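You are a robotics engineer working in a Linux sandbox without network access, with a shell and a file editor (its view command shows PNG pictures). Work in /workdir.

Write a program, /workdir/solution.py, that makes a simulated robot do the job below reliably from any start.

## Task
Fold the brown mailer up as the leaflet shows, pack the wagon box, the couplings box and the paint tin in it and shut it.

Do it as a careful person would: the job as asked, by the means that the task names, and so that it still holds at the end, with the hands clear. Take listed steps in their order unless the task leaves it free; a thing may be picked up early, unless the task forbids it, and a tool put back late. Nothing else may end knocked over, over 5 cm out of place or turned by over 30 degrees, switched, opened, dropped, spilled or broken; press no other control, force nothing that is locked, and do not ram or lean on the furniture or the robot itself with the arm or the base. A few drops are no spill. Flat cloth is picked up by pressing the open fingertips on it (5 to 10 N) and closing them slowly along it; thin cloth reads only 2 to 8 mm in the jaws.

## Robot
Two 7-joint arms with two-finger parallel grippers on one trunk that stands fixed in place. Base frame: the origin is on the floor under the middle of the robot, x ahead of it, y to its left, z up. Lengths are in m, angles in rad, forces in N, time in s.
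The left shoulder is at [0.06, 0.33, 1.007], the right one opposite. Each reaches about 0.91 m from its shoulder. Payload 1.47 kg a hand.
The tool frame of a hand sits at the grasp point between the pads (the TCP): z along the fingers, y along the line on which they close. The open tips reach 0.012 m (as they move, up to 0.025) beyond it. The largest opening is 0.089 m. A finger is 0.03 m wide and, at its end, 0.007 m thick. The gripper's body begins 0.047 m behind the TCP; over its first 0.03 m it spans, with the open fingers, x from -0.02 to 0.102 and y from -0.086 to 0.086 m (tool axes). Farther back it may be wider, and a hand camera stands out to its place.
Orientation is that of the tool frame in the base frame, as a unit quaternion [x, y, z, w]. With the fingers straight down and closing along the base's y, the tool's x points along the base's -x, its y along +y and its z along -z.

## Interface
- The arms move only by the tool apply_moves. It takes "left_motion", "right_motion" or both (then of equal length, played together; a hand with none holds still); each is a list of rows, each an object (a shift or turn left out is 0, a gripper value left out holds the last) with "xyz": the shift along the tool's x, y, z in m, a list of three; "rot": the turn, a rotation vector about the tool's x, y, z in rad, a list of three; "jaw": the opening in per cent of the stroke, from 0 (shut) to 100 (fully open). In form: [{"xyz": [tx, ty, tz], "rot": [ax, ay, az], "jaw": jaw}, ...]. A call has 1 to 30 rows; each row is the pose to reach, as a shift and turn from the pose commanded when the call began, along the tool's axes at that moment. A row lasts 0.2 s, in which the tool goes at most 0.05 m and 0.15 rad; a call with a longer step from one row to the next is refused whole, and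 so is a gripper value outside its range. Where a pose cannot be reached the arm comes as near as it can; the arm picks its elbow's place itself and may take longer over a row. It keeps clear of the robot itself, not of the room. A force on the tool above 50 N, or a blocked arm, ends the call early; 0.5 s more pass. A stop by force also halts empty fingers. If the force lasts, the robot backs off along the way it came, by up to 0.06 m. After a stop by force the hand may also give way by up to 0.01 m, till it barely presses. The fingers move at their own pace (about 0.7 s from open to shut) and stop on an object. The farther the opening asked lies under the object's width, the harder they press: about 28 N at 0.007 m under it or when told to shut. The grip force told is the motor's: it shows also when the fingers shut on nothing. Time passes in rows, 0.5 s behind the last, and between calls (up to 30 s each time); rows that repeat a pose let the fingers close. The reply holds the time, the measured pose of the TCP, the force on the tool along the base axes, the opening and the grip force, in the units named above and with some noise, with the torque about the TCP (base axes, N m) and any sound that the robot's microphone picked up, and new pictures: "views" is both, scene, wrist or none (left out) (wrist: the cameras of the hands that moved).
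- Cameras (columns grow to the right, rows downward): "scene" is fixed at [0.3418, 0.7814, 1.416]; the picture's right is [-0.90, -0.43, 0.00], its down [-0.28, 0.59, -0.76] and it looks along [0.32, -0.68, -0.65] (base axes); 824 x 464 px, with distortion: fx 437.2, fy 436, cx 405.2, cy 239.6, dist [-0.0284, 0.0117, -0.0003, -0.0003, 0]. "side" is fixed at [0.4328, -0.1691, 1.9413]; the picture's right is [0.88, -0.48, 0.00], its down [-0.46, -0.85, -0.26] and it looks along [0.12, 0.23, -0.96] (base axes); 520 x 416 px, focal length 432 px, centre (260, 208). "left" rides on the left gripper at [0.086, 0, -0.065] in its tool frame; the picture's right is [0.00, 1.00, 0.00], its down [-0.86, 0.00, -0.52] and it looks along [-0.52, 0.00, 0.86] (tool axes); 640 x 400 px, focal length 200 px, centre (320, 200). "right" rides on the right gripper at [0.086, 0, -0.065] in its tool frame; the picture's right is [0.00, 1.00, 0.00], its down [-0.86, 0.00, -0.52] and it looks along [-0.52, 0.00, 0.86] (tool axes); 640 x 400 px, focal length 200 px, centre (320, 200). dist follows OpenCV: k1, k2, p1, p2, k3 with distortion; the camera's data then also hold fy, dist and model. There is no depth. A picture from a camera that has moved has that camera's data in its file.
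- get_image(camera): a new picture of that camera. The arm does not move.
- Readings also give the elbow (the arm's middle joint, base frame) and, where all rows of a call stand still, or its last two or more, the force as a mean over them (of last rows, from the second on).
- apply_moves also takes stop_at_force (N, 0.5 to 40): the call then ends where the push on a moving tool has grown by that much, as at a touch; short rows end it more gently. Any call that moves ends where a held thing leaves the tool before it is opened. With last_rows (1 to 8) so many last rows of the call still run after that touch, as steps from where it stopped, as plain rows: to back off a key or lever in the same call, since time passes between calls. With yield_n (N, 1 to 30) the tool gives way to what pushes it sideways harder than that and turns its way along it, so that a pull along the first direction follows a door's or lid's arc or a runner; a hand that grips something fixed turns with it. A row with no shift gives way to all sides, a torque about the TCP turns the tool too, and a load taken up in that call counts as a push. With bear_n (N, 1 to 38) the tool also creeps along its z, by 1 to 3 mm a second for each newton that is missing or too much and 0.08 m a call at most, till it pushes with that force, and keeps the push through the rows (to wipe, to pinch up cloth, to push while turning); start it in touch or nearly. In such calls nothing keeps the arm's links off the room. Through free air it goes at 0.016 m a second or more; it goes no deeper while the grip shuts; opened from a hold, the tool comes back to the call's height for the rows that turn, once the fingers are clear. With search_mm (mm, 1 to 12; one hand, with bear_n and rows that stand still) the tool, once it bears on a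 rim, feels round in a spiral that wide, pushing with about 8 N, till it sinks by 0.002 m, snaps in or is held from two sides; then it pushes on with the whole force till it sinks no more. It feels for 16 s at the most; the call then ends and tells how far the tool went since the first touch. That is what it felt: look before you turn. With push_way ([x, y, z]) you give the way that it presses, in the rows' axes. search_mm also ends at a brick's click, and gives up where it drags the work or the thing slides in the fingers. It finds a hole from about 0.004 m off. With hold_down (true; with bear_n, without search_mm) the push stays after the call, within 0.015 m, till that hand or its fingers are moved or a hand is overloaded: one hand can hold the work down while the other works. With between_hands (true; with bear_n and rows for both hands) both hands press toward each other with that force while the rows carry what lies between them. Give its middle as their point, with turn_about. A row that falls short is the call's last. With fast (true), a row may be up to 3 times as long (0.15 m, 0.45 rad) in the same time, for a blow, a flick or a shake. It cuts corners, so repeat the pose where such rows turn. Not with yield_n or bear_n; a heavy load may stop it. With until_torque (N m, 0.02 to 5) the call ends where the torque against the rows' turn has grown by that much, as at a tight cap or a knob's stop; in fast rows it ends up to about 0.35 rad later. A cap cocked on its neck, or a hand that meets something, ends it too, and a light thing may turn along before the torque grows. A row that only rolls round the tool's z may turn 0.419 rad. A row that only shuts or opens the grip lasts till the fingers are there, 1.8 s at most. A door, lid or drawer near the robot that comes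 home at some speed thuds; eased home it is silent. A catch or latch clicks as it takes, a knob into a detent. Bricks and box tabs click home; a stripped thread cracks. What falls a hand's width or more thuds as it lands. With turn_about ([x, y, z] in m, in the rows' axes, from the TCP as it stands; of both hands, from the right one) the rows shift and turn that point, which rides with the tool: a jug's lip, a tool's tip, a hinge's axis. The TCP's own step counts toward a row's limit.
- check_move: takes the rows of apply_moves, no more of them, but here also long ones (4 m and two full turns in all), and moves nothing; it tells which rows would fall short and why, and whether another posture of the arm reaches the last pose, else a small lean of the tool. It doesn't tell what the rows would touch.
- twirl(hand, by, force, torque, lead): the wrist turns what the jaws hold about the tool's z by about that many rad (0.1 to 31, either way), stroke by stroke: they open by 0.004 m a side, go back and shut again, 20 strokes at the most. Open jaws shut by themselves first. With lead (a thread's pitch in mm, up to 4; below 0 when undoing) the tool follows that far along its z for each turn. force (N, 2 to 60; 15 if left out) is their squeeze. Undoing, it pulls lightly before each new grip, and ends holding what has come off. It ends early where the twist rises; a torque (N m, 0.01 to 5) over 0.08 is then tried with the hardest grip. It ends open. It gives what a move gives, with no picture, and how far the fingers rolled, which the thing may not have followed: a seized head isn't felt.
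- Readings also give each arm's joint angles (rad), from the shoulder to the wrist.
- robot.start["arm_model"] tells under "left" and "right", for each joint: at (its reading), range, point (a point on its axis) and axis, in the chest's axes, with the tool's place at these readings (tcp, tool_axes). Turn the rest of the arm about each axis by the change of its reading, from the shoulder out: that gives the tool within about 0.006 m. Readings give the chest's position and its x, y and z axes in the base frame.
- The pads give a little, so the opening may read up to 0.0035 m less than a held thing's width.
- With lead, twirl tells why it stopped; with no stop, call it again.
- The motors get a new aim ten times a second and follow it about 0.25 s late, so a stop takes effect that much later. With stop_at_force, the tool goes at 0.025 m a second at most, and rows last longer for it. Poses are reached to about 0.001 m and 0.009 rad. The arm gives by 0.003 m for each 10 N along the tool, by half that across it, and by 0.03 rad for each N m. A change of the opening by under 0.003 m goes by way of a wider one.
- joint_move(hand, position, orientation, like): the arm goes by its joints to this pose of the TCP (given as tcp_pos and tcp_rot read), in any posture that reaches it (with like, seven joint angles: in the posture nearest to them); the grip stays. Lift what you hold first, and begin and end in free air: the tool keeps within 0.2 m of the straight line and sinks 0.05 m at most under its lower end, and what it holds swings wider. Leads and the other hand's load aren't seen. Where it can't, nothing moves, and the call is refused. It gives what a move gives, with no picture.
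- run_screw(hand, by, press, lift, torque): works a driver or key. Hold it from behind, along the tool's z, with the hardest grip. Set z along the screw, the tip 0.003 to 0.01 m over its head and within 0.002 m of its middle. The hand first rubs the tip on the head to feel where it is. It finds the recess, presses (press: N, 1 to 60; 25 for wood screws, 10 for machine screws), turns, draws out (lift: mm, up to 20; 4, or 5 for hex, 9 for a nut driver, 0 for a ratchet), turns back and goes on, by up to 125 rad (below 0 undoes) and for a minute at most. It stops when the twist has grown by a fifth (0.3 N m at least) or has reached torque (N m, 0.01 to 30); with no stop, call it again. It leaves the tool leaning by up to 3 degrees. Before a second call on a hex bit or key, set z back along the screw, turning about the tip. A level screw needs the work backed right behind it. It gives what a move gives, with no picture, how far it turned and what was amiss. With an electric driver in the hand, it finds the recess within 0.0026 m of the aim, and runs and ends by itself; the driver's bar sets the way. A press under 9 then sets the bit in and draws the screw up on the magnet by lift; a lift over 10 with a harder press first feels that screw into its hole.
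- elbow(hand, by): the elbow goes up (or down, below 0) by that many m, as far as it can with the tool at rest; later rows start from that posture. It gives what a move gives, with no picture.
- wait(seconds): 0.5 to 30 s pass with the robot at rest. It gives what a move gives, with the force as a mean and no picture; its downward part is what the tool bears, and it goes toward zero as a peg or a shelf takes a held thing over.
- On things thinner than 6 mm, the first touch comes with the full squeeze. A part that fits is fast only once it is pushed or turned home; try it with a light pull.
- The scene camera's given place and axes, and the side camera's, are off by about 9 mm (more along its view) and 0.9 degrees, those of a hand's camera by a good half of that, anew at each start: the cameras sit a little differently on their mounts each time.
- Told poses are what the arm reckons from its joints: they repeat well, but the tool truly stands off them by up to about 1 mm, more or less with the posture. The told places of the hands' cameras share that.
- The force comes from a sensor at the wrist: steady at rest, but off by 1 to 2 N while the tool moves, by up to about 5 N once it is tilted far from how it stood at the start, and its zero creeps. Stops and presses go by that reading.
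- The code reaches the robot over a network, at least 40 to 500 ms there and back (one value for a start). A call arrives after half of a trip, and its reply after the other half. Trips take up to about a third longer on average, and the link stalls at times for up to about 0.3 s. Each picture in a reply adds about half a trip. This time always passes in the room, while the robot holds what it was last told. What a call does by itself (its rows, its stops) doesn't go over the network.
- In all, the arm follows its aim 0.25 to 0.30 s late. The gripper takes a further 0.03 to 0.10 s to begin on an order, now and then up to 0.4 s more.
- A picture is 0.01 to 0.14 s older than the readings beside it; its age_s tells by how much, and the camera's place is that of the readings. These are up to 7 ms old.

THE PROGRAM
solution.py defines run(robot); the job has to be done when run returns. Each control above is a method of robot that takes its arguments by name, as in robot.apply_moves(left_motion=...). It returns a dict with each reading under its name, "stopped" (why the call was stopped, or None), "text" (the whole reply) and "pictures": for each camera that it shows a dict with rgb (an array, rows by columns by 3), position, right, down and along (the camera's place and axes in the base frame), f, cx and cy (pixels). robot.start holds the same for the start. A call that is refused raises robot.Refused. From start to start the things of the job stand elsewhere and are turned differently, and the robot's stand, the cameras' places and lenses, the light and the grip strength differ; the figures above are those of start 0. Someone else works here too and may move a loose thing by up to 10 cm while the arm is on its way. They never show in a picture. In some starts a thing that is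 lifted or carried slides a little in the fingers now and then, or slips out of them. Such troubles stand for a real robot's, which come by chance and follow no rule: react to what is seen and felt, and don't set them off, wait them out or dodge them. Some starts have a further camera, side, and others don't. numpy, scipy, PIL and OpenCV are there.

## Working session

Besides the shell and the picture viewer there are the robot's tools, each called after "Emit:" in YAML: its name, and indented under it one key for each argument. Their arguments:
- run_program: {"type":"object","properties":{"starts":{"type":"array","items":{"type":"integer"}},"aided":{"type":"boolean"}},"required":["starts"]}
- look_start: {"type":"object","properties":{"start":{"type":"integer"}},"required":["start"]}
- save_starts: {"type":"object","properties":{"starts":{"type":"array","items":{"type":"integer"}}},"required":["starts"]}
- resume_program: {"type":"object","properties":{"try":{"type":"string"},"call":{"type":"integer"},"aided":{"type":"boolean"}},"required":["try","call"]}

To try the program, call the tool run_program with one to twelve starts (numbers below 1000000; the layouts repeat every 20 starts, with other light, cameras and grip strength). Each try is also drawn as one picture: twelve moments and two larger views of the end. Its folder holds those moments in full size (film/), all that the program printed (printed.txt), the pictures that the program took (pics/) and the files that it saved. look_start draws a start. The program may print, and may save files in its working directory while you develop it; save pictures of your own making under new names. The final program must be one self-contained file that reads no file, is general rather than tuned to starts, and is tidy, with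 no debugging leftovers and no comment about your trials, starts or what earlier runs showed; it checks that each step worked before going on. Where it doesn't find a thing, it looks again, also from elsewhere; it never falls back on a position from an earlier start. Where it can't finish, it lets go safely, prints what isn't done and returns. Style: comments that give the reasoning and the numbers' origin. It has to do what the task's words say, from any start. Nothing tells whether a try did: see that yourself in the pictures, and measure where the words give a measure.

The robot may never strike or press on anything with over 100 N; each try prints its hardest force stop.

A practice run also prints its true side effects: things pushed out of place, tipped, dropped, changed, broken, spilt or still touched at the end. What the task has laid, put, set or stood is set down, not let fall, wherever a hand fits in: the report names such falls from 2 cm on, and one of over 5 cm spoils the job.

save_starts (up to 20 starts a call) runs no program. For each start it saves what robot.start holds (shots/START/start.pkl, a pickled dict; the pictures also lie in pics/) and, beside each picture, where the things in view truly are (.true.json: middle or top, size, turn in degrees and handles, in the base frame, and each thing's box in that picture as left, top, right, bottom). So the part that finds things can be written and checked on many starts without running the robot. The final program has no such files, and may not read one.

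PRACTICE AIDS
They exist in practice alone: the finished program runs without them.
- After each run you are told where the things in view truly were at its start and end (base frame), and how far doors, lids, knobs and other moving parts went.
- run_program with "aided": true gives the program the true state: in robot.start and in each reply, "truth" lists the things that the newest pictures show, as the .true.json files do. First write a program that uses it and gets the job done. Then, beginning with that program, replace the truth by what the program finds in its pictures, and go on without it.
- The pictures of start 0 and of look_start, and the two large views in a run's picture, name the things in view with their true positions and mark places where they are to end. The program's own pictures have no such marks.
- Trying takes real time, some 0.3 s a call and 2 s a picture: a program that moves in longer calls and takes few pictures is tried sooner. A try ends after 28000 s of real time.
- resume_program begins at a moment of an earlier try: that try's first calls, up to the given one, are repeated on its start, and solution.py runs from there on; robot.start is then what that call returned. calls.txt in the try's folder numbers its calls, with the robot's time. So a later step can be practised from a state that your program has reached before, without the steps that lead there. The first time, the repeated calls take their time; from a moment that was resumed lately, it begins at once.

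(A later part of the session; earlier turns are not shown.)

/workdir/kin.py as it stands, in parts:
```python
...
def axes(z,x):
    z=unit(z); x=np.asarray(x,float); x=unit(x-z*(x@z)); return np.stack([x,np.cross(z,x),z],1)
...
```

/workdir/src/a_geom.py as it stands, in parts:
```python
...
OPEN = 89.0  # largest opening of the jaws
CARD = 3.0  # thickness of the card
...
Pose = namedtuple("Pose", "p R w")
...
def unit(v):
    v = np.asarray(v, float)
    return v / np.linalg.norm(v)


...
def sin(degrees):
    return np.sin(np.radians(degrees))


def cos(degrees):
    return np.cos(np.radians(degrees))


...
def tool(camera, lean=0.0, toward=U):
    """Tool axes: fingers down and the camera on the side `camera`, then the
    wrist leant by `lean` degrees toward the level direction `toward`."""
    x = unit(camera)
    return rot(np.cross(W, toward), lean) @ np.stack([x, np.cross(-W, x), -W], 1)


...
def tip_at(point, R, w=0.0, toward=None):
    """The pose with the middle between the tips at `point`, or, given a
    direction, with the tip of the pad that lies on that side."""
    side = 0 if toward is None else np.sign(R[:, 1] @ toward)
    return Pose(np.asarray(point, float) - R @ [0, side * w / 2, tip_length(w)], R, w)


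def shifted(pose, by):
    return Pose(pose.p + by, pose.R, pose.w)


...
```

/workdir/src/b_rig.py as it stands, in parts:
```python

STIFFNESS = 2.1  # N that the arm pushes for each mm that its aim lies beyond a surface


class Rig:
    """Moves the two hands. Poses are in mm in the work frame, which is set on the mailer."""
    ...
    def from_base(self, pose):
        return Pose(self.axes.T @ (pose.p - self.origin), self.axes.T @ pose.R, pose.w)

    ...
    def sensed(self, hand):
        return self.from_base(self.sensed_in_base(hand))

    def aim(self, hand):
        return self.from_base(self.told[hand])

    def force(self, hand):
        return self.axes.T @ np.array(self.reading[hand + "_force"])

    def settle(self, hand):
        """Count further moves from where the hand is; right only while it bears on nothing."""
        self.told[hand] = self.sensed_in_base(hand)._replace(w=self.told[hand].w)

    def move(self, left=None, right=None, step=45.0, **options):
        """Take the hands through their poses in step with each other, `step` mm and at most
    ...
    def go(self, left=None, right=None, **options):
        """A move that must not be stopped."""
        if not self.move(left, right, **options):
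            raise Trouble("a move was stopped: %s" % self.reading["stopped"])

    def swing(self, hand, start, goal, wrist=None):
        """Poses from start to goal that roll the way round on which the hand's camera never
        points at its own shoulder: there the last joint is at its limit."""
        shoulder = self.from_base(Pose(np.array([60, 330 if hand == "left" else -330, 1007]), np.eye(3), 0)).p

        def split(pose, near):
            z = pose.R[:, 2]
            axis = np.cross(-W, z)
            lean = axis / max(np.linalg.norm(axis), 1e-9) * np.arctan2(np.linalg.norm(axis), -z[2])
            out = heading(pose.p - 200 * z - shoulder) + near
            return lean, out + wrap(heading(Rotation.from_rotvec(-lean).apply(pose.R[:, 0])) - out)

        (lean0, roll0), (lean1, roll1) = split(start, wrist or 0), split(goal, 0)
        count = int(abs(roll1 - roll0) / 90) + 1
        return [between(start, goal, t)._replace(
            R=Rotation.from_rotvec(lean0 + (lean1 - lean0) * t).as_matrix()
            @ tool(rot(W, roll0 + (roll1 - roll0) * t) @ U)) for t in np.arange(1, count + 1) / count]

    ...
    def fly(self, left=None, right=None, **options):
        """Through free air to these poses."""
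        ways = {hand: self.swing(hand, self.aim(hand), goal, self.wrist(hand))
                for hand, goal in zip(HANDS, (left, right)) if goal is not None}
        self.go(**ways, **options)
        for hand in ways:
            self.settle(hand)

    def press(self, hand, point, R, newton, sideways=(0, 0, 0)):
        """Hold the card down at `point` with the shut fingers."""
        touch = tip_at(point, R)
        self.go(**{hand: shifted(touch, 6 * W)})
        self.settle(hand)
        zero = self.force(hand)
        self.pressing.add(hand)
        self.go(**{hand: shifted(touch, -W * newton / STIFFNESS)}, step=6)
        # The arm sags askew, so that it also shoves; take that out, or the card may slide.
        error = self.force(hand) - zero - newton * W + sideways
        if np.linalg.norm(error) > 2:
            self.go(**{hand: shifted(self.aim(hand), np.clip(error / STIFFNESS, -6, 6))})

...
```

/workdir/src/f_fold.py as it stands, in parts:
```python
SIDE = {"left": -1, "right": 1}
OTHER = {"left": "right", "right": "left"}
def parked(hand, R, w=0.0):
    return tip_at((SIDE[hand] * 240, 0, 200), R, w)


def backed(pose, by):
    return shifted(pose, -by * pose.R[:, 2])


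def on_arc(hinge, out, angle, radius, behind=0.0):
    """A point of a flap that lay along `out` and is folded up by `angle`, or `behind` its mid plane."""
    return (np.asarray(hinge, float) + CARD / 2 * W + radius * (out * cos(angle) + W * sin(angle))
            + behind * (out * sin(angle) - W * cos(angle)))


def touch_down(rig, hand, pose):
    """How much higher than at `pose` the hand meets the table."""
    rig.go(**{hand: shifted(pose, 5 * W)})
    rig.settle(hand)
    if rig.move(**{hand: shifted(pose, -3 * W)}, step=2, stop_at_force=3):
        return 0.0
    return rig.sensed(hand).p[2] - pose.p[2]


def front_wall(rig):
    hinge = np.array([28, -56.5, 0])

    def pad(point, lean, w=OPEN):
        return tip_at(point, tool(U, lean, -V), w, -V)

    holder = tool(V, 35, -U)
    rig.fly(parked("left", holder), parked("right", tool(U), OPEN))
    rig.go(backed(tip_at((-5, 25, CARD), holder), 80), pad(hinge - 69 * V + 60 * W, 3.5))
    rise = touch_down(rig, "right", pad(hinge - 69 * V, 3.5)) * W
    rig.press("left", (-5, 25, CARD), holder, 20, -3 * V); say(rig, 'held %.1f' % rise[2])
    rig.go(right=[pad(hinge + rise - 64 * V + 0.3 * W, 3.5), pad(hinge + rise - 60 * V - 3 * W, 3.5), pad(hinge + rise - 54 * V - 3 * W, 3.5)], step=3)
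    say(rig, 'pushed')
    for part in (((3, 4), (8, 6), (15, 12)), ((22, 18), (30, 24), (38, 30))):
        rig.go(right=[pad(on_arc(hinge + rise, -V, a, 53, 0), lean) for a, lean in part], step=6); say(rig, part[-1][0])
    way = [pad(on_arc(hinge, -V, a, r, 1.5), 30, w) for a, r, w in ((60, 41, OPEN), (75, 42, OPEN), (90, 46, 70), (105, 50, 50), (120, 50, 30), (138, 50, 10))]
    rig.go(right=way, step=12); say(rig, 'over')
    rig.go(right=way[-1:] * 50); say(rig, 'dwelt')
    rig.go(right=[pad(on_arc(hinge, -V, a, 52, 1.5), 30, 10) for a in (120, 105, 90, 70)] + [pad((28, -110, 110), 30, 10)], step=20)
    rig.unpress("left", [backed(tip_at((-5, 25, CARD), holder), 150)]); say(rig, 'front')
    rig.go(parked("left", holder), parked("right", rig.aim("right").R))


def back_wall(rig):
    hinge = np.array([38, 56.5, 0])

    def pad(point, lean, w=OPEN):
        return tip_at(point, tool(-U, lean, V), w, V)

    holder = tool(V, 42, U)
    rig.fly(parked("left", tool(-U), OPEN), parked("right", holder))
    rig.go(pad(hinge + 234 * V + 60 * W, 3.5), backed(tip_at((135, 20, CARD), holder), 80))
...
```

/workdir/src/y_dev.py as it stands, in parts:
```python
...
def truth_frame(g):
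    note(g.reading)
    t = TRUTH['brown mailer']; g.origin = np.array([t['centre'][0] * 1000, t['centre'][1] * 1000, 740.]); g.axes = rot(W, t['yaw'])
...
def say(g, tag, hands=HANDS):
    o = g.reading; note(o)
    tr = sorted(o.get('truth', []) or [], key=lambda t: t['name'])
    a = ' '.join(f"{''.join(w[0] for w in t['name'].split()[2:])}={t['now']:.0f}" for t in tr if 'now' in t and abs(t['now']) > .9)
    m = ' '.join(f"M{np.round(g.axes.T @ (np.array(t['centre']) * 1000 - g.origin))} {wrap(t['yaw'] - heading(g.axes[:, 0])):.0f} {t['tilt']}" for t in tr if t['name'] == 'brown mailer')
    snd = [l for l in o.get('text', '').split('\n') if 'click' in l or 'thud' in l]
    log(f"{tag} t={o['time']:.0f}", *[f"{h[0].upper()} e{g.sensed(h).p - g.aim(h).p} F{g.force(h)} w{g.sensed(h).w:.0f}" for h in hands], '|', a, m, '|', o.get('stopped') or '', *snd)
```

```bash
/workdir/lg
```

```text
runs/029_start11
held 0.6 t=19 L e[1.3 5.8 7.5] F[0.3 3.9 14.4] w0 R e[-0.8 -0.3 -0.2] F[0.7 0.1 -0.2] w89 | M[0 0 1] 0 0 | 
pushed t=21 L e[1.2 5.7 7.5] F[0.4 3.8 13.9] w0 R e[-1.6 -6.4 1.7] F[2.3 -9.9 7.4] w89 | M[0 0 1] 0 0 | 
15 t=23 L e[0.5 5.7 7.5] F[-0.9 4.1 14.4] w0 R e[-0.2 -4.6 -2.7] F[2.1 -7.4 -2.2] w89 | fw=12 M[0 2 1] 1 0 | 
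38 t=25 L e[0.6 6 7.5] F[-0.1 5 14 ] w0 R e[-0.5 0.3 -0.2] F[0.4 -1.1 -0.8] w89 | fw=2 M[0 3 1] 1 0 | 
over t=28 L e[0.6 5.8 7.5] F[-1.4 3.8 15.8] w0 R e[-1.4 -0.1 -0.2] F[0.3 -0.2 -0.4] w9 | fw=2 M[0 3 1] 1 0 | 
dwelt t=39 L e[0.5 5.7 7.5] F[-1.3 3.9 15.1] w0 R e[-1 -0.1 -0.2] F[0.6 -0.4 -0.3] w9 | fw=2 M[0 3 1] 1 0 | 
front t=44 L e[-1 -0.2 -0.4] F[-1 0.4 -0.2] w0 R e[-0.9 -1 -0.3] F[0.4 -0.3 -0.5] w9 | fw=2 M[-1 2 2] 1 0 | 
END t=46 L e[-0.9 -1.1 -0.1] F[-1.4 0.7 -0.3] w0 R e[-1 0.3 0.2] F[0.2 -0.5 -0.5] w0 | M[0 0 2] 0 0 | 
held 0.0 t=59 L e[-0.4 0.3 1.9] F[1 0.3 3.2] w89 R e[-2 2.8 5.3] F[-0.7 2.8 10.3] w0 | fw=2 rwt=1 M[1 -1 2] 0 0 | 
pushed t=62 L e[-1.3 2.1 1.4] F[0.2 3.8 2 ] w89 R e[-1.8 2.2 5.2] F[-0.1 1.4 11.2] w0 | fw=2 rwt=1 M[2 -2 2] 0 0 | 
8 t=63 L e[-1.3 -0.3 0.2] F[-0.4 0.3 0.3] w89 R e[-1.5 1.7 5.2] F[0.8 0.2 12.5] w0 | fw=2 rwt=1 M[2 -3 2] 1 0 | 
32 t=65 L e[-1.6 -0.2 0.1] F[0 0.4 -0.2] w89 R e[-1.4 1.6 5.2] F[0.7 -0.5 12.4] w0 | fw=2 rwt=1 M[2 -3 2] 1 0 | 
90 t=68 L e[-1.2 0.2 -0.7] F[0.5 0.2 0.2] w89 R e[-1.4 1.6 5.2] F[0.9 -0.1 12.1] w0 | fw=2 rwt=1 M[2 -3 2] 1 0 | 
over t=70 L e[0.5 0.2 -0.4] F[-0.2 0.6 0 ] w89 R e[-1.4 1.6 5.2] F[0.8 0.2 11.9] w0 | fw=2 rwt=1 M[2 -3 2] 1 0 | 
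dwelt t=82 L e[0.5 0.2 -0.3] F[-0.4 0.6 -0.3] w89 R e[-1.4 1.6 5.2] F[0.9 0.3 12 ] w0 | fw=2 rwt=1 M[2 -3 2] 1 0 | 
back t=86 L e[-1.3 -0.2 0 ] F[-0.1 0.1 0.2] w89 R e[0.3 0 0.8] F[1.6 -0.1 0.3] w0 | fw=2 rwt=1 M[2 -4 2] 1 0 | 
END t=88 L e[-1.9 -1.6 -1.1] F[0.5 0.2 0.5] w89 R e[-0.4 0 0.5] F[1.6 0.1 -0.1] w0 | rwt=1 M[0 0 2] 0 0 | 
runs/029_start7
held 1.0 t=18 L e[2.4 4.6 6.5] F[2.2 4 12.4] w0 R e[0.2 -0.1 0.1] F[0 -0.1 0.1] w89 | M[0 0 1] 0 0 | 
pushed t=20 L e[2 4.7 6.6] F[1.2 4.2 12.3] w0 R e[-0.8 -7.8 1.6] F[4.4 -12.2 8.8] w89 | M[0 0 1] 0 0 | 
15 t=22 L e[1.1 4.7 6.4] F[-0.4 4.2 12.7] w0 R e[-0.1 -5 -2.7] F[1.2 -6.5 -2.2] w89 | fw=11 M[0 3 1] 1 0 | 
38 t=25 L e[1.1 4.2 6.4] F[-0.5 2.9 13.6] w0 R e[0.3 -0.8 -0.4] F[0.5 -0.1 -0.3] w89 | M[0 4 1] 1 0 | 
over t=27 L e[1.1 4.2 6.4] F[-1 2.8 14 ] w0 R e[0 -0.6 -0.8] F[0.1 -0.1 0.4] w9 | M[0 4 1] 1 0 | 
dwelt t=39 L e[1.2 4 6.4] F[-0.7 2.4 14.2] w0 R e[0 -0.7 0.2] F[0.2 -0.5 0.1] w9 | M[0 4 1] 1 0 | 
front t=44 L e[-0.4 -0.9 -0.4] F[-0.1 -0.5 0.2] w0 R e[-0.2 -0.8 -0.7] F[0 -0.4 -0.1] w9 | M[0 2 1] 1 0 | 
END t=46 L e[-0.1 -0.8 0.4] F[0.3 -0.3 0.1] w0 R e[-0.5 -1 0.4] F[0.2 -0.4 0.1] w0 | M[0 0 1] 0 0 | 
held 0.8 t=59 L e[-0.1 0 0.1] F[0.2 -0.1 0.5] w89 R e[-3.5 4 8.1] F[-3.8 2.7 14.9] w0 | rwt=1 M[-1 1 2] 0 0 | 
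pushed t=62 L e[-1.9 3.5 1.8] F[-0.7 6 1.1] w89 R e[-2.7 2.9 8.2] F[-1.7 0.1 16.5] w0 | rwt=1 M[0 -2 2] 1 0 | 
8 t=64 L e[-2.4 1.9 0.2] F[-2.4 4.2 0 ] w89 R e[-2.4 2.6 8.2] F[-1.2 -0.8 17.3] w0 | bw=4 l=5 rwt=1 tf=1 M[0 -3 2] 1 0 | 
32 t=65 L e[-2.1 3.9 1.9] F[-1.5 5.1 2.2] w89 R e[-2.3 2.3 8.2] F[-1.2 -1 17.4] w0 | bw=10 l=26 rwt=1 tf=7 M[1 -4 2] 1 0 | 
90 t=68 L e[-0.6 0.9 0.8] F[0.6 -0.1 -0.1] w89 R e[-2.3 2.3 8.2] F[-1.5 -0.2 17 ] w0 | l=11 rwt=1 M[1 -4 2] 1 0 | 
over t=70 L e[-1 0.8 1.9] F[0.3 -0.4 0 ] w88 R e[-2.3 2.3 8.2] F[-0.7 -0.4 17.3] w0 | l=11 rwt=1 M[1 -4 2] 1 0 | 
dwelt t=82 L e[-0.8 0.5 2.3] F[-0.1 0 -0.2] w88 R e[-2.3 2.4 8.2] F[-0.9 -0.2 17.3] w0 | l=11 rwt=1 M[1 -4 2] 1 0 | 
back t=87 L e[-0.9 1.3 0.6] F[-0.1 -0.1 -0.3] w88 R e[-0.7 -1 0.8] F[-0.3 0.7 1.1] w0 | l=11 rwt=1 M[2 -5 2] 1 0 | 
END t=90 L e[0.3 1.7 0.1] F[-0.2 0.2 -0.4] w88 R e[-0.6 -0.4 0.3] F[-0.2 0.8 0.6] w0 | rwt=1 M[0 0 2] 0 0 | 
12:35:24
```

```bash
cd /workdir/src
python3 - <<'EOF'
s=open('b_rig.py').read()
i=s.index('    def press(self'); 
s=s[:i]+'''    def give(self, hand, point, force):
        """How far beyond `point` the hand must aim to push there with `force`."""
        ahead = unit((point - self.shoulder(hand)) * [1, 1, 0])
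        basis = np.stack([ahead, np.cross(W, ahead), W], 1)
        return basis @ COMPLIANCE @ basis.T @ force

    def press(self, hand, touch, force):
        """Hold the card with the finger tips, which meet it at the pose `touch`."""
        self.go(**{hand: shifted(touch, 6 * W)})
        self.settle(hand)
        zero = self.force(hand)
        self.pressing.add(hand)
        # Straight down at first, or the tips would skid before they bite.
        full = self.give(hand, touch.p, force)
        self.go(**{hand: [shifted(touch, full * [0.2, 0.2, 0.4]), shifted(touch, full)]}, step=7)
        missing = force + self.force(hand) - zero
        if np.linalg.norm(missing) > 3:
            self.go(**{hand: shifted(self.aim(hand), np.clip(self.give(hand, touch.p, missing), -5, 5))})

    def unpress(self, hand, then=()):
        self.pressing.discard(hand)
        self.go(**{hand: [shifted(self.sensed(hand), 12 * W), *then]})

'''
s=s.replace("STIFFNESS = 2.1  # N that the arm pushes for each mm that its aim lies beyond a surface\n",
"""# How far the arm gives, in mm for each N, away from its shoulder, across that and upward.
# The joints' give adds to the wrist's, and couples the first and the last.
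COMPLIANCE = np.array([[0.6, 0, 0.24], [0, 0.7, 0], [0.24, 0, 0.49]])
""")
s=s.replace('''        shoulder = self.from_base(Pose(np.array([60, 330 if hand == "left" else -330, 1007]), np.eye(3), 0)).p

''','')
s=s.replace("200 * z - shoulder)","200 * z - self.shoulder(hand))")
s=s.replace('''    def force(self, hand):''','''    def shoulder(self, hand):
        return self.axes.T @ (np.array([60, 330 if hand == "left" else -330, 1007]) - self.origin)

    def force(self, hand):''')
open('b_rig.py','w').write(s)
s=open('f_fold.py').read()
i=s.index('def touch_down')
s=s[:i]+'''def touch_down(rig, hand, pose):
    """How much higher than at `pose` the hand meets the table."""
    rig.go(**{hand: shifted(pose, 5 * W)})
    rig.settle(hand)
    if rig.move(**{hand: shifted(pose, -5 * W)}, step=2, stop_at_force=2.5):
        rig.go(**{hand: pose})
        return 0.0
    return rig.sensed(hand).p[2] - pose.p[2]


def front_wall(rig):
    hinge = np.array([28, -56.5, 0])

    def pad(point, lean, w=OPEN):
        return tip_at(point, tool(U, lean, -V), w, -V)

    holder = tip_at((24, 18, CARD), tool(V, 20, V))
    rig.fly(parked("left", holder.R), parked("right", tool(U), OPEN))
    rig.go([tip_at((-100, 40, 120), holder.R), backed(holder, 60)], [pad(hinge - 69 * V + 120 * W + 150 * U, 3.5), pad(hinge - 69 * V + 50 * W, 3.5)])
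    rise = touch_down(rig, "right", pad(hinge - 69 * V, 3.5)) * W
    rig.press("left", holder, -25 * W - 6 * V); say(rig, 'held %.1f' % rise[2])

    def pushing(angle, lean, along, across):
        edge = on_arc(hinge + rise, -V, angle, 61, CARD / 2)
        force = along * (V * cos(angle) - W * sin(angle)) + across * (V * sin(angle) + W * cos(angle))
        return pad(edge + rig.give("right", edge, force), lean)

    rig.go(right=[pad(hinge + rise - 64 * V + 0.3 * W, 3.5), pushing(0, 3.5, 4, -4), pushing(0, 3.5, 14, -6)], step=3)
    say(rig, 'pushed')
    for part in (((3, 4, 14, 1), (7, 7, 14, 2.5), (12, 12, 14, 3.7)), ((18, 17, 14, 3.7), (25, 22, 14, 3.7))):
        rig.go(right=[pushing(*a) for a in part], step=7); say(rig, part[-1][0])
    rig.go(right=[pad(on_arc(hinge, -V, 20, 72), 30), pad(hinge + rise - 72 * V + 3.5 * W, 40)]); say(rig, 'off')
    rig.go(right=[pad(hinge + rise - 56 * V + 3.5 * W, 40)] + [pad(on_arc(hinge, -V, a, r, 1.5), 40) for a, r in ((15, 53), (30, 50), (45, 48))], step=8); say(rig, 'in')
    way = [pad(on_arc(hinge, -V, a, 48, 1.5), 35, w) for a, w in ((60, OPEN), (75, OPEN), (90, 70), (105, 50), (120, 30), (138, 10))]
    rig.go(right=way, step=12); say(rig, 'over')
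    rig.go(right=way[-1:] * 50); say(rig, 'dwelt')
    rig.go(right=[pad(on_arc(hinge, -V, a, 52, 1.5), 35, 10) for a in (120, 105, 90, 70)] + [pad((28, -110, 110), 30, 10)], step=20)
    rig.unpress("left", [backed(holder, 150)]); say(rig, 'front')
    rig.go(parked("left", holder.R), parked("right", rig.aim("right").R))


def back_wall(rig):
    hinge = np.array([38, 56.5, 0])

    def pad(point, lean, w=OPEN):
        return tip_at(point, tool(-U, lean, V), w, V)

    holder = tip_at((128, -12, CARD), tool(V, 48, U))
    rig.fly(parked("left", tool(-U), OPEN), parked("right", holder.R))
    rig.go(pad(hinge + 234 * V + 60 * W, 3.5), backed(holder, 80))
    rise = touch_down(rig, "left", pad(hinge + 234 * V, 3.5)) * W
    rig.press("right", holder, -22 * W + 2 * V); say(rig, 'held %.1f' % rise[2])
    rig.go(left=[pad(hinge + rise + 228 * V + 0.3 * W, 3.5), pad(hinge + rise + 224 * V - 2 * W, 3.5), pad(hinge + rise + 220 * V - 3 * W, 3.5)], step=3)
    say(rig, 'pushed')
    rig.go(left=[pad(on_arc(hinge + rise, V, a, r, 1.5), lean) for a, r, lean in ((1, 220, 4), (3, 220, 6), (8, 220, 9), (14, 219, 12), (21, 217, 15))], step=15); say(rig, 21)
    rig.go(left=[pad(on_arc(hinge + rise, V, a, r, 1.5), 15) for a, r in ((12, 222), (8, 234), (1, 234))]); say(rig, 'off')
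    for part in (((0.7, 218, 15), (8, 216, 17), (15, 214, 20), (25, 211, 22)), ((40, 207, 25), (55, 205, 25), (72, 205, 25), (90, 205, 25))):
        rig.go(left=[pad(on_arc(hinge + rise, V, a, r, 0.5), lean) for a, r, lean in part], step=15 if part[0][0] < 5 else 30); say(rig, part[-1][0])
    way = [pad(on_arc(hinge, V, a, 200, 1.5), lean) for a, lean in ((105, 20), (120, 15), (134, 10), (148, 5))]
    rig.go(left=way, step=30); say(rig, 'over')
    rig.go(left=way[-1:] * 50); say(rig, 'dwelt')
    rig.go(left=[pad(on_arc(hinge, V, a, r, 1.5), lean) for a, r, lean in ((125, 202, 10), (105, 205, 20), (85, 208, 25), (75, 215, 25), (78, 270, 25))])
    rig.unpress("right", [backed(holder, 100)]); say(rig, 'back')
    rig.go(tip_at((-200, 50, 270), rig.aim("left").R, OPEN), parked("right", holder.R))

'''
open('f_fold.py','w').write(s)
EOF
../mk
```

```text
built
12:39:52
```

Emit:
run_program:
  starts: [7,11]
  aided: true

```text
start 7: the program ran to its end; ended at 98 s after 37 calls; force stops 0; side effects: none; picture: runs/030_start7/film.png
truly, at the start (base frame, m): brown mailer middle [0.361, 0.179, 0.741], turned -74.0 degrees; wagon box middle [0.565, -0.185, 0.761], turned 157.0 degrees; brown mailer inside top [0.365, 0.18, 0.743], turned -74.0 degrees; couplings box middle [0.592, -0.109, 0.756], turned 146.0 degrees; paint tin middle [0.643, -0.051, 0.761], turned 153.0 degrees; brown mailer back wall middle [0.445, 0.203, 0.741], turned to -0.0 degrees (shut 90.0, open 0.0); brown mailer left back ear middle [0.412, 0.313, 0.741], turned to 0.0 degrees (shut 90.0, open 0.0); brown mailer lid middle [0.527, 0.226, 0.741], turned to -0.0 degrees (shut 90.0, open 0.0); brown mailer left outer wall middle [0.327, 0.298, 0.741], turned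 to -0.0 degrees (shut 90.0, open 0.0); brown mailer right back ear middle [0.475, 0.092, 0.741], turned to 0.0 degrees (shut 90.0, open 0.0); brown mailer right inner wall middle [0.413, -0.005, 0.741], turned to 0.0 degrees (shut 90.0, open 0.0); brown mailer front wall middle [0.278, 0.155, 0.741], turned to 0.0 degrees (shut 90.0, open 0.0); brown mailer left lid wing middle [0.499, 0.327, 0.741], turned to 0.0 degrees (shut 90.0, open 0.0); brown mailer right outer wall middle [0.395, 0.059, 0.741], turned to -0.0 degrees (shut 90.0, open 0.0); goods board middle [0.599, -0.118, 0.743], turned 153.0 degrees; brown mailer left wall top middle [0.318, 0.331, 0.741], turned to 0.0 degrees (shut 90.0, open 0.0)
truly, at the end (base frame, m): brown mailer middle [0.354, 0.178, 0.742], turned -73.0 degrees; wagon box middle [0.565, -0.185, 0.761], turned 157.0 degrees; brown mailer inside top [0.358, 0.179, 0.743], turned -73.0 degrees; couplings box middle [0.592, -0.109, 0.756], turned 146.0 degrees; paint tin middle [0.643, -0.051, 0.761], turned 153.0 degrees; brown mailer right inner wall middle [0.411, -0.004, 0.742], turned to -0.0 degrees (shut 90.0, open 0.0); brown mailer right wall top middle [0.401, 0.027, 0.742], turned to 1.3 degrees (shut 90.0, open 0.0); brown mailer right front ear middle [0.327, 0.049, 0.77], turned to -0.9 degrees (shut 90.0, open 0.0); brown mailer right outer wall middle [0.391, 0.06, 0.742], turned to -0.0 degrees (shut 90.0, open 0.0); brown mailer right back ear middle [0.47, 0.094, 0.742], turned to 0.7 degrees (shut 90.0, open 0.0); goods board middle [0.599, -0.118, 0.743], turned 153.0 degrees; brown mailer left inner wall middle [0.297, 0.361, 0.742], turned to -0.0 degrees (shut 90.0, open 0.0); brown mailer left wall top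 middle [0.307, 0.329, 0.742], turned to -0.0 degrees (shut 90.0, open 0.0); brown mailer left back ear middle [0.402, 0.313, 0.742], turned to 0.0 degrees (shut 90.0, open 0.0); brown mailer left front ear middle [0.259, 0.269, 0.77], turned to -0.9 degrees (shut 90.0, open 0.0); brown mailer left outer wall middle [0.317, 0.297, 0.742], turned to 0.0 degrees (shut 90.0, open 0.0)
truly, parts that move: brown mailer back wall turns from 90 (shut) to 0 (open) degrees: -0 at the start, -0 to 9.9 on the way, -0 at the end; brown mailer left back ear turns from 90 (shut) to 0 (open) degrees: 0 at the start, 0 to 0 on the way, 0 at the end; brown mailer lid turns from 90 (shut) to 0 (open) degrees: -0 at the start, -0 to 19.2 on the way, 10.1 at the end; brown mailer left outer wall turns from 90 (shut) to 0 (open) degrees: -0 at the start, -0 to 0.1 on the way, 0 at the end; brown mailer right back ear turns from 90 (shut) to 0 (open) degrees: 0 at the start, 0 to 0.7 on the way, 0.7 at the end; brown mailer right inner wall turns from 90 (shut) to 0 (open) degrees: 0 at the start, 0 to 0 on the way, -0 at the end; brown mailer front wall turns from 90 (shut) to 0 (open) degrees: 0 at the start, 0 to 137.3 on the way, 76.3 at the end; brown mailer left lid wing turns from 90 (shut) to 0 (open) degrees: 0 at the start, 0 to 0 on the way, -0 at the end

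start 11: the program ran to its end; ended at 96 s after 37 calls; force stops 0; side effects: none; picture: runs/030_start11/film.png
truly, at the start (base frame, m): brown mailer middle [0.383, 0.084, 0.741], turned -88.0 degrees; wagon box middle [0.457, -0.352, 0.761], turned -163.0 degrees; brown mailer inside top [0.387, 0.084, 0.743], turned -88.0 degrees; couplings box middle [0.428, -0.276, 0.756], turned -174.0 degrees; paint tin middle [0.431, -0.198, 0.761], turned -167.0 degrees; brown mailer right outer wall middle [0.388, -0.04, 0.741], turned to -0.0 degrees (shut 90.0, open 0.0); brown mailer back wall middle [0.47, 0.087, 0.741], turned to -0.0 degrees (shut 90.0, open 0.0); brown mailer front wall middle [0.296, 0.081, 0.741], turned to 0.0 degrees (shut 90.0, open 0.0); brown mailer right back ear middle [0.473, -0.028, 0.741], turned to 0.0 degrees (shut 90.0, open 0.0); goods board middle [0.439, -0.279, 0.743], turned -167.0 degrees; brown mailer right wall top middle [0.389, -0.074, 0.741], turned to 0.0 degrees (shut 90.0, open 0.0); brown mailer right front ear middle [0.302, -0.034, 0.741], turned to -0.0 degrees (shut 90.0, open 0.0); brown mailer right inner wall middle [0.39, -0.107, 0.741], turned to 0.0 degrees (shut 90.0, open 0.0); brown mailer left outer wall middle [0.379, 0.208, 0.741], turned to -0.0 degrees (shut 90.0, open 0.0); brown mailer lid middle [0.555, 0.09, 0.741], turned to -0.0 degrees (shut 90.0, open 0.0); brown mailer left back ear middle [0.465, 0.202, 0.741], turned to 0.0 degrees (shut 90.0, open 0.0)
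truly, at the end (base frame, m): brown mailer middle [0.379, 0.085, 0.746], turned -86.0 degrees; wagon box middle [0.457, -0.352, 0.761], turned -163.0 degrees; brown mailer inside top [0.383, 0.085, 0.747], turned -86.0 degrees; couplings box middle [0.428, -0.276, 0.756], turned -174.0 degrees; paint tin middle [0.431, -0.198, 0.761], turned -167.0 degrees; brown mailer right inner wall middle [0.391, -0.106, 0.747], turned to -0.0 degrees (shut 90.0, open 0.0); brown mailer right wall top middle [0.388, -0.073, 0.746], turned to 1.3 degrees (shut 90.0, open 0.0); brown mailer right front ear middle [0.324, -0.034, 0.779], turned to -1.3 degrees (shut 90.0, open 0.0); goods board middle [0.439, -0.279, 0.743], turned -167.0 degrees; brown mailer right outer wall middle [0.386, -0.039, 0.746], turned to -0.0 degrees (shut 90.0, open 0.0); brown mailer right back ear middle [0.471, -0.024, 0.742], turned to 0.6 degrees (shut 90.0, open 0.0); brown mailer left inner wall middle [0.367, 0.276, 0.746], turned to -0.0 degrees (shut 90.0, open 0.0); brown mailer left wall top middle [0.369, 0.243, 0.746], turned to -0.0 degrees (shut 90.0, open 0.0); brown mailer left front ear middle [0.309, 0.196, 0.779], turned to -1.3 degrees (shut 90.0, open 0.0); brown mailer left outer wall middle [0.371, 0.209, 0.746], turned to 0.0 degrees (shut 90.0, open 0.0); brown mailer left back ear middle [0.457, 0.205, 0.742], turned to 0.0 degrees (shut 90.0, open 0.0)
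truly, parts that move: brown mailer right outer wall turns from 90 (shut) to 0 (open) degrees: -0 at the start, -0.2 to -0 on the way, -0 at the end; brown mailer back wall turns from 90 (shut) to 0 (open) degrees: -0 at the start, -0 to 10.1 on the way, 4.2 at the end; brown mailer front wall turns from 90 (shut) to 0 (open) degrees: 0 at the start, 0 to 135.5 on the way, 75.5 at the end; brown mailer right back ear turns from 90 (shut) to 0 (open) degrees: 0 at the start, 0 to 0.6 on the way, 0.6 at the end; brown mailer right wall top turns from 90 (shut) to 0 (open) degrees: 0 at the start, 0 to 1.8 on the way, 1.3 at the end; brown mailer right front ear turns from 90 (shut) to 0 (open) degrees: -0 at the start, -2.1 to -0 on the way, -1.3 at the end; brown mailer right inner wall turns from 90 (shut) to 0 (open) degrees: 0 at the start, 0 to 0 on the way, -0 at the end; brown mailer left outer wall turns from 90 (shut) to 0 (open) degrees: -0 at the start, -0 to -0 on the way, 0 at the end
```

```bash
/workdir/lg
```

```text
runs/030_start11
held 0.4 t=19 L e[3.8 10.3 15.2] F[-0.1 4.9 25.6] w0 R e[0 -0.4 0.1] F[0.4 -0.4 0.6] w89 | M[0 0 1] 0 0 | 
pushed t=22 L e[3.7 10.2 15.2] F[0.3 5.2 25.1] w0 R e[-1.4 -8.2 0.3] F[0 -13 5.6] w89 | M[0 0 1] 0 0 | 
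12 t=23 L e[3.7 10.5 15.2] F[-0.1 5.6 25.1] w0 R e[0.4 -7.9 -2.7] F[1 -11.9 -1.3] w89 | fw=12 M[0 0 1] 0 0 | 
25 t=25 L e[3.8 10.8 15.1] F[0.3 6.4 24.9] w0 R e[-0.3 -6.4 -1.1] F[0.4 -11.6 -0.1] w89 | fw=25 M[0 1 1] 0 0 | 
off t=27 L e[3.8 10.8 15.2] F[0.2 6 24.7] w0 R e[0.3 -0.2 -0.2] F[1 -0.8 -0.3] w89 | fw=6 M[0 1 1] 0 0 | 
in t=29 L e[3.7 10.7 15.1] F[0.3 6 25.4] w0 R e[-0.3 -2.9 -1.1] F[1.2 -5.9 -0.9] w89 | fw=43 M[0 1 1] 0 0 | 
over t=32 L e[3.7 10.7 15.1] F[0.4 5.8 24.9] w0 R e[-0.6 1 2.9] F[1.9 -1.7 5.8] w10 | fw=135 lfe=-1 rfe=-1 M[0 1 1] 0 0 | 
dwelt t=44 L e[3.6 10.6 15.1] F[-0.1 5.4 25.5] w0 R e[-0.7 1 2.7] F[1.8 -1.5 5.3] w10 | fw=136 lfe=-2 rfe=-2 M[0 0 1] 0 0 | 
front t=48 L e[-0.6 0.2 0.3] F[0.2 0.4 -0.1] w0 R e[0.4 0.1 -0.9] F[0.7 -0.2 -0.5] w9 | fw=76 lfe=-1 rfe=-1 M[-1 -1 2] 0 0 | 
END t=50 L e[-0.5 -0.8 -0.4] F[0.4 0 0.2] w0 R e[-0.2 0.7 0.1] F[0.6 -0.3 -0.3] w0 | lfe=-1 rfe=-1 M[0 0 2] 0 0 | 
held -0.4 t=64 L e[-0.2 -1.4 0.1] F[-0.1 0.3 0.1] w89 R e[-0.7 0.3 9.3] F[4.7 -6.2 32.9] w0 | fw=76 rfe=-1 rwt=2 M[0 0 2] 0 0 | 
pushed t=66 L e[-1.9 3.8 2.7] F[0.3 8 0.9] w89 R e[-1 0.4 9.3] F[4.1 -5.8 32.5] w0 | fw=76 rfe=-1 rwt=2 M[0 -1 2] 1 0 | 
21 t=68 L e[-3.2 2.8 1.8] F[-1.1 6.5 1.3] w89 R e[-1.5 0.4 9.3] F[3.5 -5.4 31.4] w0 | bw=10 fw=76 l=13 rfe=-1 rwt=2 tf=6 M[0 -2 2] 1 0 | 
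off t=70 L e[-0.3 -1.2 -0.8] F[0.5 0.2 -0.1] w89 R e[-1.5 0.4 9.3] F[2 -5.5 28.7] w0 | fw=76 rfe=-1 rwt=2 M[0 -2 2] 1 0 | 
25 t=72 L e[-3.1 4.3 3.6] F[-1.9 7.1 2.7] w89 R e[-1.8 0.3 9.3] F[2.4 -5.5 28.7] w0 | bw=8 fw=76 l=21 rfe=-1 rwt=2 tf=8 M[-1 -4 2] 2 0 | 
90 t=75 L e[0 -0.5 -0.5] F[0.1 0.5 -0.1] w89 R e[-1.8 0.4 9.3] F[1.9 -5.7 28.5] w0 | bw=4 fw=76 lfe=-1 l=16 rfe=-1 rwt=2 M[-1 -4 2] 2 0 | 
over t=78 L e[0.5 -0.6 0.2] F[0.1 0.3 -0.2] w89 R e[-1.8 0.5 9.3] F[2.4 -5.7 29.3] w0 | bw=4 fw=76 lfe=-1 l=16 rfe=-1 rwt=2 M[-1 -4 2] 2 0 | 
dwelt t=90 L e[0.4 -0.4 0.3] F[-0.1 0.5 -0.2] w89 R e[-1.8 0.8 9.3] F[1.4 -5 28.2] w0 | bw=4 fw=76 lfe=-1 l=16 rfe=-1 rwt=2 M[-1 -4 2] 2 0 | 
back t=94 L e[-0.7 -0.2 -0.5] F[0.5 0.1 -0.2] w89 R e[0.3 -1.1 -0.5] F[1.6 -0.2 -0.9] w0 | bw=4 fw=76 l=16 rfe=-1 rwt=1 M[0 -3 6] 2 4 | 
END t=96 L e[-0.6 -1.1 -0.8] F[0.7 0.3 0.3] w89 R e[0.2 -1 0.6] F[1.9 -0.6 0.1] w0 | lfe=-1 rfe=-1 rwt=1 M[0 0 6] 0 4 | 
runs/030_start7
held 1.1 t=19 L e[2.6 9.8 12.8] F[-1.5 4.1 29.3] w0 R e[0.9 0.1 0.1] F[0 -0.1 -0.1] w89 | M[0 0 1] 0 0 | 
pushed t=21 L e[2.6 9.7 12.8] F[-1.4 4.7 28.7] w0 R e[-1.6 -9.1 -0.5] F[1 -13.7 4.9] w89 | M[0 0 1] 0 0 | 
12 t=23 L e[2.6 9.8 12.8] F[-1.5 5 28.7] w0 R e[-0.2 -9.2 -3.7] F[0.5 -13.5 -0.6] w89 | fw=12 M[0 0 1] 0 0 | 
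25 t=24 L e[2.6 9.9 12.8] F[-2.1 6.5 27.7] w0 R e[-0.5 -7.9 -2.5] F[1.2 -13.2 1.5] w89 | fw=25 M[0 0 1] 0 0 | 
off t=26 L e[2.6 9.9 12.8] F[-2.5 6.1 28 ] w0 R e[0.9 1 0.9] F[0.1 -0.4 0 ] w89 | fw=6 M[0 0 1] 0 0 | 
in t=29 L e[2.6 9.9 12.8] F[-2.3 6 28.7] w0 R e[0.3 -2.5 -1.1] F[-0.2 -5.3 -0.8] w89 | fw=44 M[0 0 1] 0 0 | 
over t=31 L e[2.7 9.8 12.8] F[-2.2 6 28.4] w0 R e[0.6 -0.1 2.2] F[0.6 -3.3 5.9] w10 | fw=136 lfe=-3 rfe=-3 M[0 0 1] 0 0 | 
dwelt t=43 L e[2.8 9.7 12.8] F[-2.1 5.9 28.5] w0 R e[0.5 0.3 1.8] F[0.5 -2.7 5.1] w10 | fw=137 lfe=-5 rfe=-5 M[0 0 1] 0 0 | 
front t=48 L e[-0.4 -0.7 -1 ] F[-0.1 -0.5 0 ] w0 R e[0.4 0.9 0.1] F[0.2 -0.1 -0.2] w10 | fw=76 M[-1 -3 2] 0 0 | 
END t=51 L e[0 -0.1 -1.3] F[0.1 0 0.1] w0 R e[1.3 0.7 -0.8] F[0.1 -0.2 0.1] w0 | M[0 0 2] 0 0 | 
held 0.9 t=65 L e[-0.4 0.1 0.2] F[0.4 -0.3 0.2] w89 R e[-2.7 1.3 10.1] F[0.9 -1.5 23.5] w0 | fw=76 rwt=2 M[0 0 2] 0 0 | 
pushed t=67 L e[-2.4 5 2.6] F[-0.1 7.8 1.8] w89 R e[-2.7 1.1 10.1] F[0.7 -1.5 23.6] w0 | fw=76 rwt=2 M[0 -1 2] 0 0 | 
21 t=70 L e[-3.2 3.9 1.6] F[-1.5 5.9 1.3] w89 R e[-2.8 0.9 10.1] F[0.8 -1.9 23.9] w0 | bw=10 fw=76 l=13 rwt=2 tf=6 M[-1 -2 2] 0 0 | 
off t=72 L e[-0.9 -0.8 -0.1] F[-0.1 -0.1 -0.3] w89 R e[-2.8 0.9 10.1] F[0.8 -1.5 23.5] w0 | fw=76 rwt=2 M[-1 -2 2] 0 0 | 
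25 t=74 L e[-3.3 5.7 3.1] F[-2 7 2.2] w89 R e[-3.1 0.8 10.1] F[0.3 -1.9 23.4] w0 | bw=9 fw=76 l=19 rwt=2 tf=8 M[-1 -4 2] 1 0 | 
90 t=77 L e[-1.5 0.4 0.5] F[0.2 0.5 -0.4] w89 R e[-3.1 0.9 10.1] F[-0.3 -1.5 22.7] w0 | fw=76 l=10 rwt=2 M[-1 -4 2] 1 0 | 
over t=80 L e[-1.2 0.4 1.2] F[0 0.1 -0.1] w89 R e[-3.1 0.9 10.1] F[0.1 -1.8 23.5] w0 | fw=76 l=10 rwt=2 M[-1 -4 2] 1 0 | 
dwelt t=92 L e[-1.4 0.6 1.5] F[0 0 0.2] w89 R e[-3.1 1 10.1] F[-0.2 -1.3 23.5] w0 | fw=76 l=10 rwt=2 M[-1 -4 2] 1 0 | 
back t=96 L e[-1.6 0.2 0.2] F[0.2 -0.4 -0.2] w89 R e[-1.4 -1.5 -0.3] F[-0.8 0.5 0.5] w0 | fw=76 l=10 rwt=1 M[0 -4 2] 1 0 | 
END t=98 L e[-2.3 0.9 -0.5] F[0 0.1 -0.4] w89 R e[0.5 -0.5 0.5] F[0.2 1.1 0.6] w0 | rwt=1 M[0 0 2] 0 0 | 
12:43:23
```

```bash
cd /workdir/src
python3 - <<'EOF'
s=open('f_fold.py').read()
s=s.replace("((1, 220, 4), (3, 220, 6), (8, 220, 9), (14, 219, 12), (21, 217, 15))], step=15); say(rig, 21)","((1, 220, 4), (3, 220, 6), (8, 220, 9), (14, 219, 12), (21, 216, 15), (28, 212, 15))], step=15); say(rig, 28)")
s=s.replace("((12, 222), (8, 234), (1, 234))","((21, 217), (12, 222), (8, 234), (1, 234))")
s=s.replace("((0.7, 218, 15), (8, 216, 17), (15, 214, 20), (25, 211, 22)), ((40, 207, 25), (55, 205, 25)","((1, 218, 15), (8, 215, 17), (15, 213, 20), (25, 210, 22)), ((40, 206, 25), (55, 205, 25)")
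s+='''
def hold_base(rig, hand, other_R, other_w=0.0):
    """Hold the base down from the hand's own side, while the other hand gets ready."""
    out = SIDE[hand] * U
    holder = tip_at(45 * out + CARD * W, tool(out, 20, out))
    rig.fly(**{hand: parked(hand, holder.R), OTHER[hand]: parked(OTHER[hand], other_R, other_w)})
    rig.go(**{hand: [backed(holder, 130), backed(holder, 25)]})
    rig.press(hand, holder, -18 * W)


def let_go(rig, hand):
    R = rig.aim(hand).R
    rig.unpress(hand, [backed(rig.sensed(hand), 130), parked(hand, R)])


def ear(rig, hand, end):
    """`end` is -1 for the front ear and 1 for the back one."""
    side = SIDE[hand]
    toward = unit([side, -0.27 if end < 0 else 0, 0])
    R = tool(side * np.cross(W, toward), 50, toward)
    straight = tool(V, 50, side * U)

    def tip(u, v, z=25, R=R):
        return tip_at((side * u, end * v, z), R)

    rig.go(**{hand: [tip(190, 95, 85, straight), tip(124, 92, 28, straight)]})
    rig.go(**{hand: [tip(122, 80, R=straight), tip(125, 58, R=straight), tip(115, 40), tip(95, 20), tip(75, 17)] + [tip(60, 29)] * 8}, step=14)
    say(rig, 'ear')
    rig.go(**{hand: [tip(75, 19), tip(100, 19, 30), tip(125, 25, 45), tip(190, 40, 95)]}, step=25); say(rig, 'off')


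def side_wall(rig, hand):
    side = SIDE[hand]
    out = side * U
    camera = -V if hand == "right" else V
    hinge = 93.2 * out

    def pad(u, z, lean, w=OPEN):
        return tip_at(u * out + z * W + rise, tool(camera, lean, out), w, out)

    rise = np.zeros(3)
    rig.fly(**{hand: parked(hand, tool(camera), OPEN)})
    rig.go(**{hand: pad(231, 40, 3.5)})
    rise = touch_down(rig, hand, pad(231, 0, 3.5)) * W
    rig.go(**{hand: [pad(224, 0.3, 3.5), pad(219, -2, 3.5), pad(213, -3, 3.5)]}, step=3); say(rig, 'pushed')
    rig.go(**{hand: [pad(*p) for p in ((213, 0, 4), (213, 6, 8), (212, 14, 15), (210, 22, 22), (207, 30, 30), (203, 38, 35), (198, 46, 38), (191, 55, 40))]}, step=10); say(rig, 'curl')
    rig.go(**{hand: [pad(212, 46, 40), pad(238, 30, 40)]})
    rig.go(**{hand: [pad(238, 30, 40, 0), pad(232, 6, 40, 0)]}); say(rig, 'off')

    def upper(angle, radius, lean, w):
        return tip_at(on_arc(hinge, out, angle, radius), tool(camera, lean, out), w, -out)

    rig.go(**{hand: [pad(210, 6, 40, 0)] + [upper(*p) for p in ((15, 113, 42, 0), (30, 112, 45, 0), (45, 110, 48, 0), (60, 108, 50, 0))]}, step=18); say(rig, 'raise')
    rig.go(**{hand: [upper(*p) for p in ((75, 108, 50, 20), (90, 106, 50, 40), (102, 102, 50, 55))] + [pad(96, 42, 50, 60)]}, step=14); say(rig, 'up')
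    for p in ((95.5, 37, 35, 58), (95.5, 34, 20, 52), (95.5, 30, 10, 46), (95.5, 26, 0, 36), (95.5, 24, 0, 22), (95.5, 24, 0, 12)):
        rig.go(**{hand: [pad(*p)]}, step=5); say(rig, p)
    shut = pad(95.5, 24, 0, 10)._replace(w=0)
    rig.go(**{hand: [shut] * 4}); say(rig, 'pinch')
    rig.go(**{hand: [shut._replace(w=30)] * 3}); say(rig, 'open')
    rig.go(**{hand: [shifted(shut._replace(w=30), 90 * W), parked(hand, shut.R)]}); say(rig, 'away')


def lid_back(rig):
    R = tool(-U, 25, -V)
    rig.fly(left=parked("left", R))
    hinge = np.array([-45, 56.5, 61])
    way = [tip_at(on_arc(hinge, V, a, 92, -6), R) for a in (112, 90, 70, 50, 32, 25, 25, 25)]
    rig.go(left=[tip_at((-200, 15, 160), R), way[0]])
    rig.go(left=way, step=25); say(rig, 'lid back')
    rig.go(left=[way[2], way[1], tip_at((-200, 15, 200), R)]); say(rig, 'off')

'''
open('f_fold.py','w').write(s)
EOF
cat > ../exp.py <<'EOF'
def run(g):
    g=Rig(g); truth_frame(g)
    back_wall(g); truth_frame(g); say(g,'END')
    hold_base(g,'right',tool(V,50,-U)); truth_frame(g); say(g,'held')
    ear(g,'left',1); ear(g,'left',-1); g.go(left=parked('left',g.aim('left').R)); let_go(g,'right'); truth_frame(g); say(g,'END')
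    hold_base(g,'left',tool(V,50,U)); truth_frame(g); say(g,'held')
    ear(g,'right',1); ear(g,'right',-1); g.go(right=parked('right',g.aim('right').R)); let_go(g,'left'); truth_frame(g); say(g,'END')
    hold_base(g,'left',tool(-V),OPEN); truth_frame(g)
    side_wall(g,'right'); let_go(g,'left'); truth_frame(g); say(g,'END')
EOF
../mk; grep -n -E " (49|50|51|52)\.[0-9] s" ../runs/030_start7/calls.txt
```

```text
built
12:45:58
19:19 50.8 s apply_moves
```

Emit:
resume_program:
  try: "runs/030_start7"
  call: 19
  aided: true

```text
start 7: the program crashed; ended at 143 s after 35 calls; force stops 1, the hardest at 50 N; side effects: none; picture: runs/031_start7/film.png
truly, at the start (base frame, m): brown mailer middle [0.361, 0.179, 0.741], turned -74.0 degrees; wagon box middle [0.565, -0.185, 0.761], turned 157.0 degrees; brown mailer inside top [0.365, 0.18, 0.743], turned -74.0 degrees; couplings box middle [0.592, -0.109, 0.756], turned 146.0 degrees; paint tin middle [0.643, -0.051, 0.761], turned 153.0 degrees; brown mailer back wall middle [0.445, 0.203, 0.741], turned to -0.0 degrees (shut 90.0, open 0.0); brown mailer left back ear middle [0.412, 0.313, 0.741], turned to 0.0 degrees (shut 90.0, open 0.0); brown mailer lid middle [0.527, 0.226, 0.741], turned to -0.0 degrees (shut 90.0, open 0.0); brown mailer left outer wall middle [0.327, 0.298, 0.741], turned to -0.0 degrees (shut 90.0, open 0.0); brown mailer right back ear middle [0.475, 0.092, 0.741], turned to 0.0 degrees (shut 90.0, open 0.0); brown mailer right inner wall middle [0.413, -0.005, 0.741], turned to 0.0 degrees (shut 90.0, open 0.0); brown mailer front wall middle [0.278, 0.155, 0.741], turned to 0.0 degrees (shut 90.0, open 0.0); brown mailer left lid wing middle [0.499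, 0.327, 0.741], turned to 0.0 degrees (shut 90.0, open 0.0); brown mailer right outer wall middle [0.395, 0.059, 0.741], turned to -0.0 degrees (shut 90.0, open 0.0); goods board middle [0.599, -0.118, 0.743], turned 153.0 degrees; brown mailer left wall top middle [0.318, 0.331, 0.741], turned to 0.0 degrees (shut 90.0, open 0.0)
truly, at the end (base frame, m): brown mailer middle [0.358, 0.178, 0.741], turned -74.0 degrees; wagon box middle [0.565, -0.185, 0.761], turned 157.0 degrees; brown mailer inside top [0.362, 0.179, 0.743], turned -74.0 degrees; couplings box middle [0.592, -0.109, 0.756], turned 146.0 degrees; paint tin middle [0.643, -0.051, 0.761], turned 153.0 degrees; brown mailer left back ear middle [0.373, 0.279, 0.777], turned to 81.9 degrees (shut 90.0, open 0.0); brown mailer left outer wall middle [0.324, 0.297, 0.742], turned to 0.1 degrees (shut 90.0, open 0.0); brown mailer left front ear middle [0.276, 0.272, 0.772], turned to 18.4 degrees (shut 90.0, open 0.0); brown mailer front wall middle [0.299, 0.161, 0.771], turned to 81.4 degrees (shut 90.0, open 0.0); brown mailer back wall middle [0.422, 0.195, 0.771], turned to 71.7 degrees (shut 90.0, open 0.0); brown mailer left wall top middle [0.315, 0.329, 0.742], turned to 0.2 degrees (shut 90.0, open 0.0); brown mailer left lid wing middle [0.411, 0.301, 0.854], turned to 0.3 degrees (shut 90.0, open 0.0); brown mailer lid middle [0.439, 0.2, 0.854], turned to 9.4 degrees (shut 90.0, open 0.0); brown mailer left inner wall middle [0.306, 0.361, 0.742], turned to 0.1 degrees (shut 90.0, open 0.0); brown mailer right front ear middle [0.33, 0.05, 0.77], turned to -0.8 degrees (shut 90.0, open 0.0); brown mailer right outer wall middle [0.392, 0.058, 0.742], turned to 0.1 degrees (shut 90.0, open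 0.0)
truly, parts that move: brown mailer back wall turns from 90 (shut) to 0 (open) degrees: -0 at the start, -0 to 133.8 on the way, 71.7 at the end; brown mailer left back ear turns from 90 (shut) to 0 (open) degrees: 0 at the start, 0 to 150.5 on the way, 81.9 at the end; brown mailer lid turns from 90 (shut) to 0 (open) degrees: -0 at the start, -0 to 24.6 on the way, 9.4 at the end; brown mailer left outer wall turns from 90 (shut) to 0 (open) degrees: -0 at the start, -0 to 0.1 on the way, 0.1 at the end; brown mailer right back ear turns from 90 (shut) to 0 (open) degrees: 0 at the start, 0 to 0.4 on the way, 0.2 at the end; brown mailer right inner wall turns from 90 (shut) to 0 (open) degrees: 0 at the start, 0 to 0 on the way, -0 at the end; brown mailer front wall turns from 90 (shut) to 0 (open) degrees: 0 at the start, 0 to 137.3 on the way, 81.4 at the end; brown mailer left lid wing turns from 90 (shut) to 0 (open) degrees: 0 at the start, 0 to 0.4 on the way, 0.3 at the end
Traceback (most recent call last):
  File "solution.py", line 391, in run
    hold_base(g,'left',tool(V,50,U)); truth_frame(g); say(g,'held')
    ~~~~~~~~~^^^^^^^^^^^^^^^^^^^^^^^
  File "solution.py", line 301, in hold_base
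    rig.press(hand, holder, -18 * W)
    ~~~~~~~~~^^^^^^^^^^^^^^^^^^^^^^^
  File "solution.py", line 201, in press
    self.go(**{hand: [shifted(touch, full * [0.2, 0.2, 0.4]), shifted(touch, full)]}, step=7)
    ~~~~~~~^^^^^^^^^^^^^^^^^^^^^^^^^^^^^^^^^^^^^^^^^^^^^^^^^^^^^^^^^^^^^^^^^^^^^^^^^^^^^^^^^^
  File "solution.py", line 157, in go
    raise Trouble("a move was stopped: %s" % self.reading["stopped"])
<run_path>.Trouble: a move was stopped: stopped in row 3 (left hand): the force on the tool passed its limit at 50 N (the readings are from after the stop); the commanded pose is now the measured one
```

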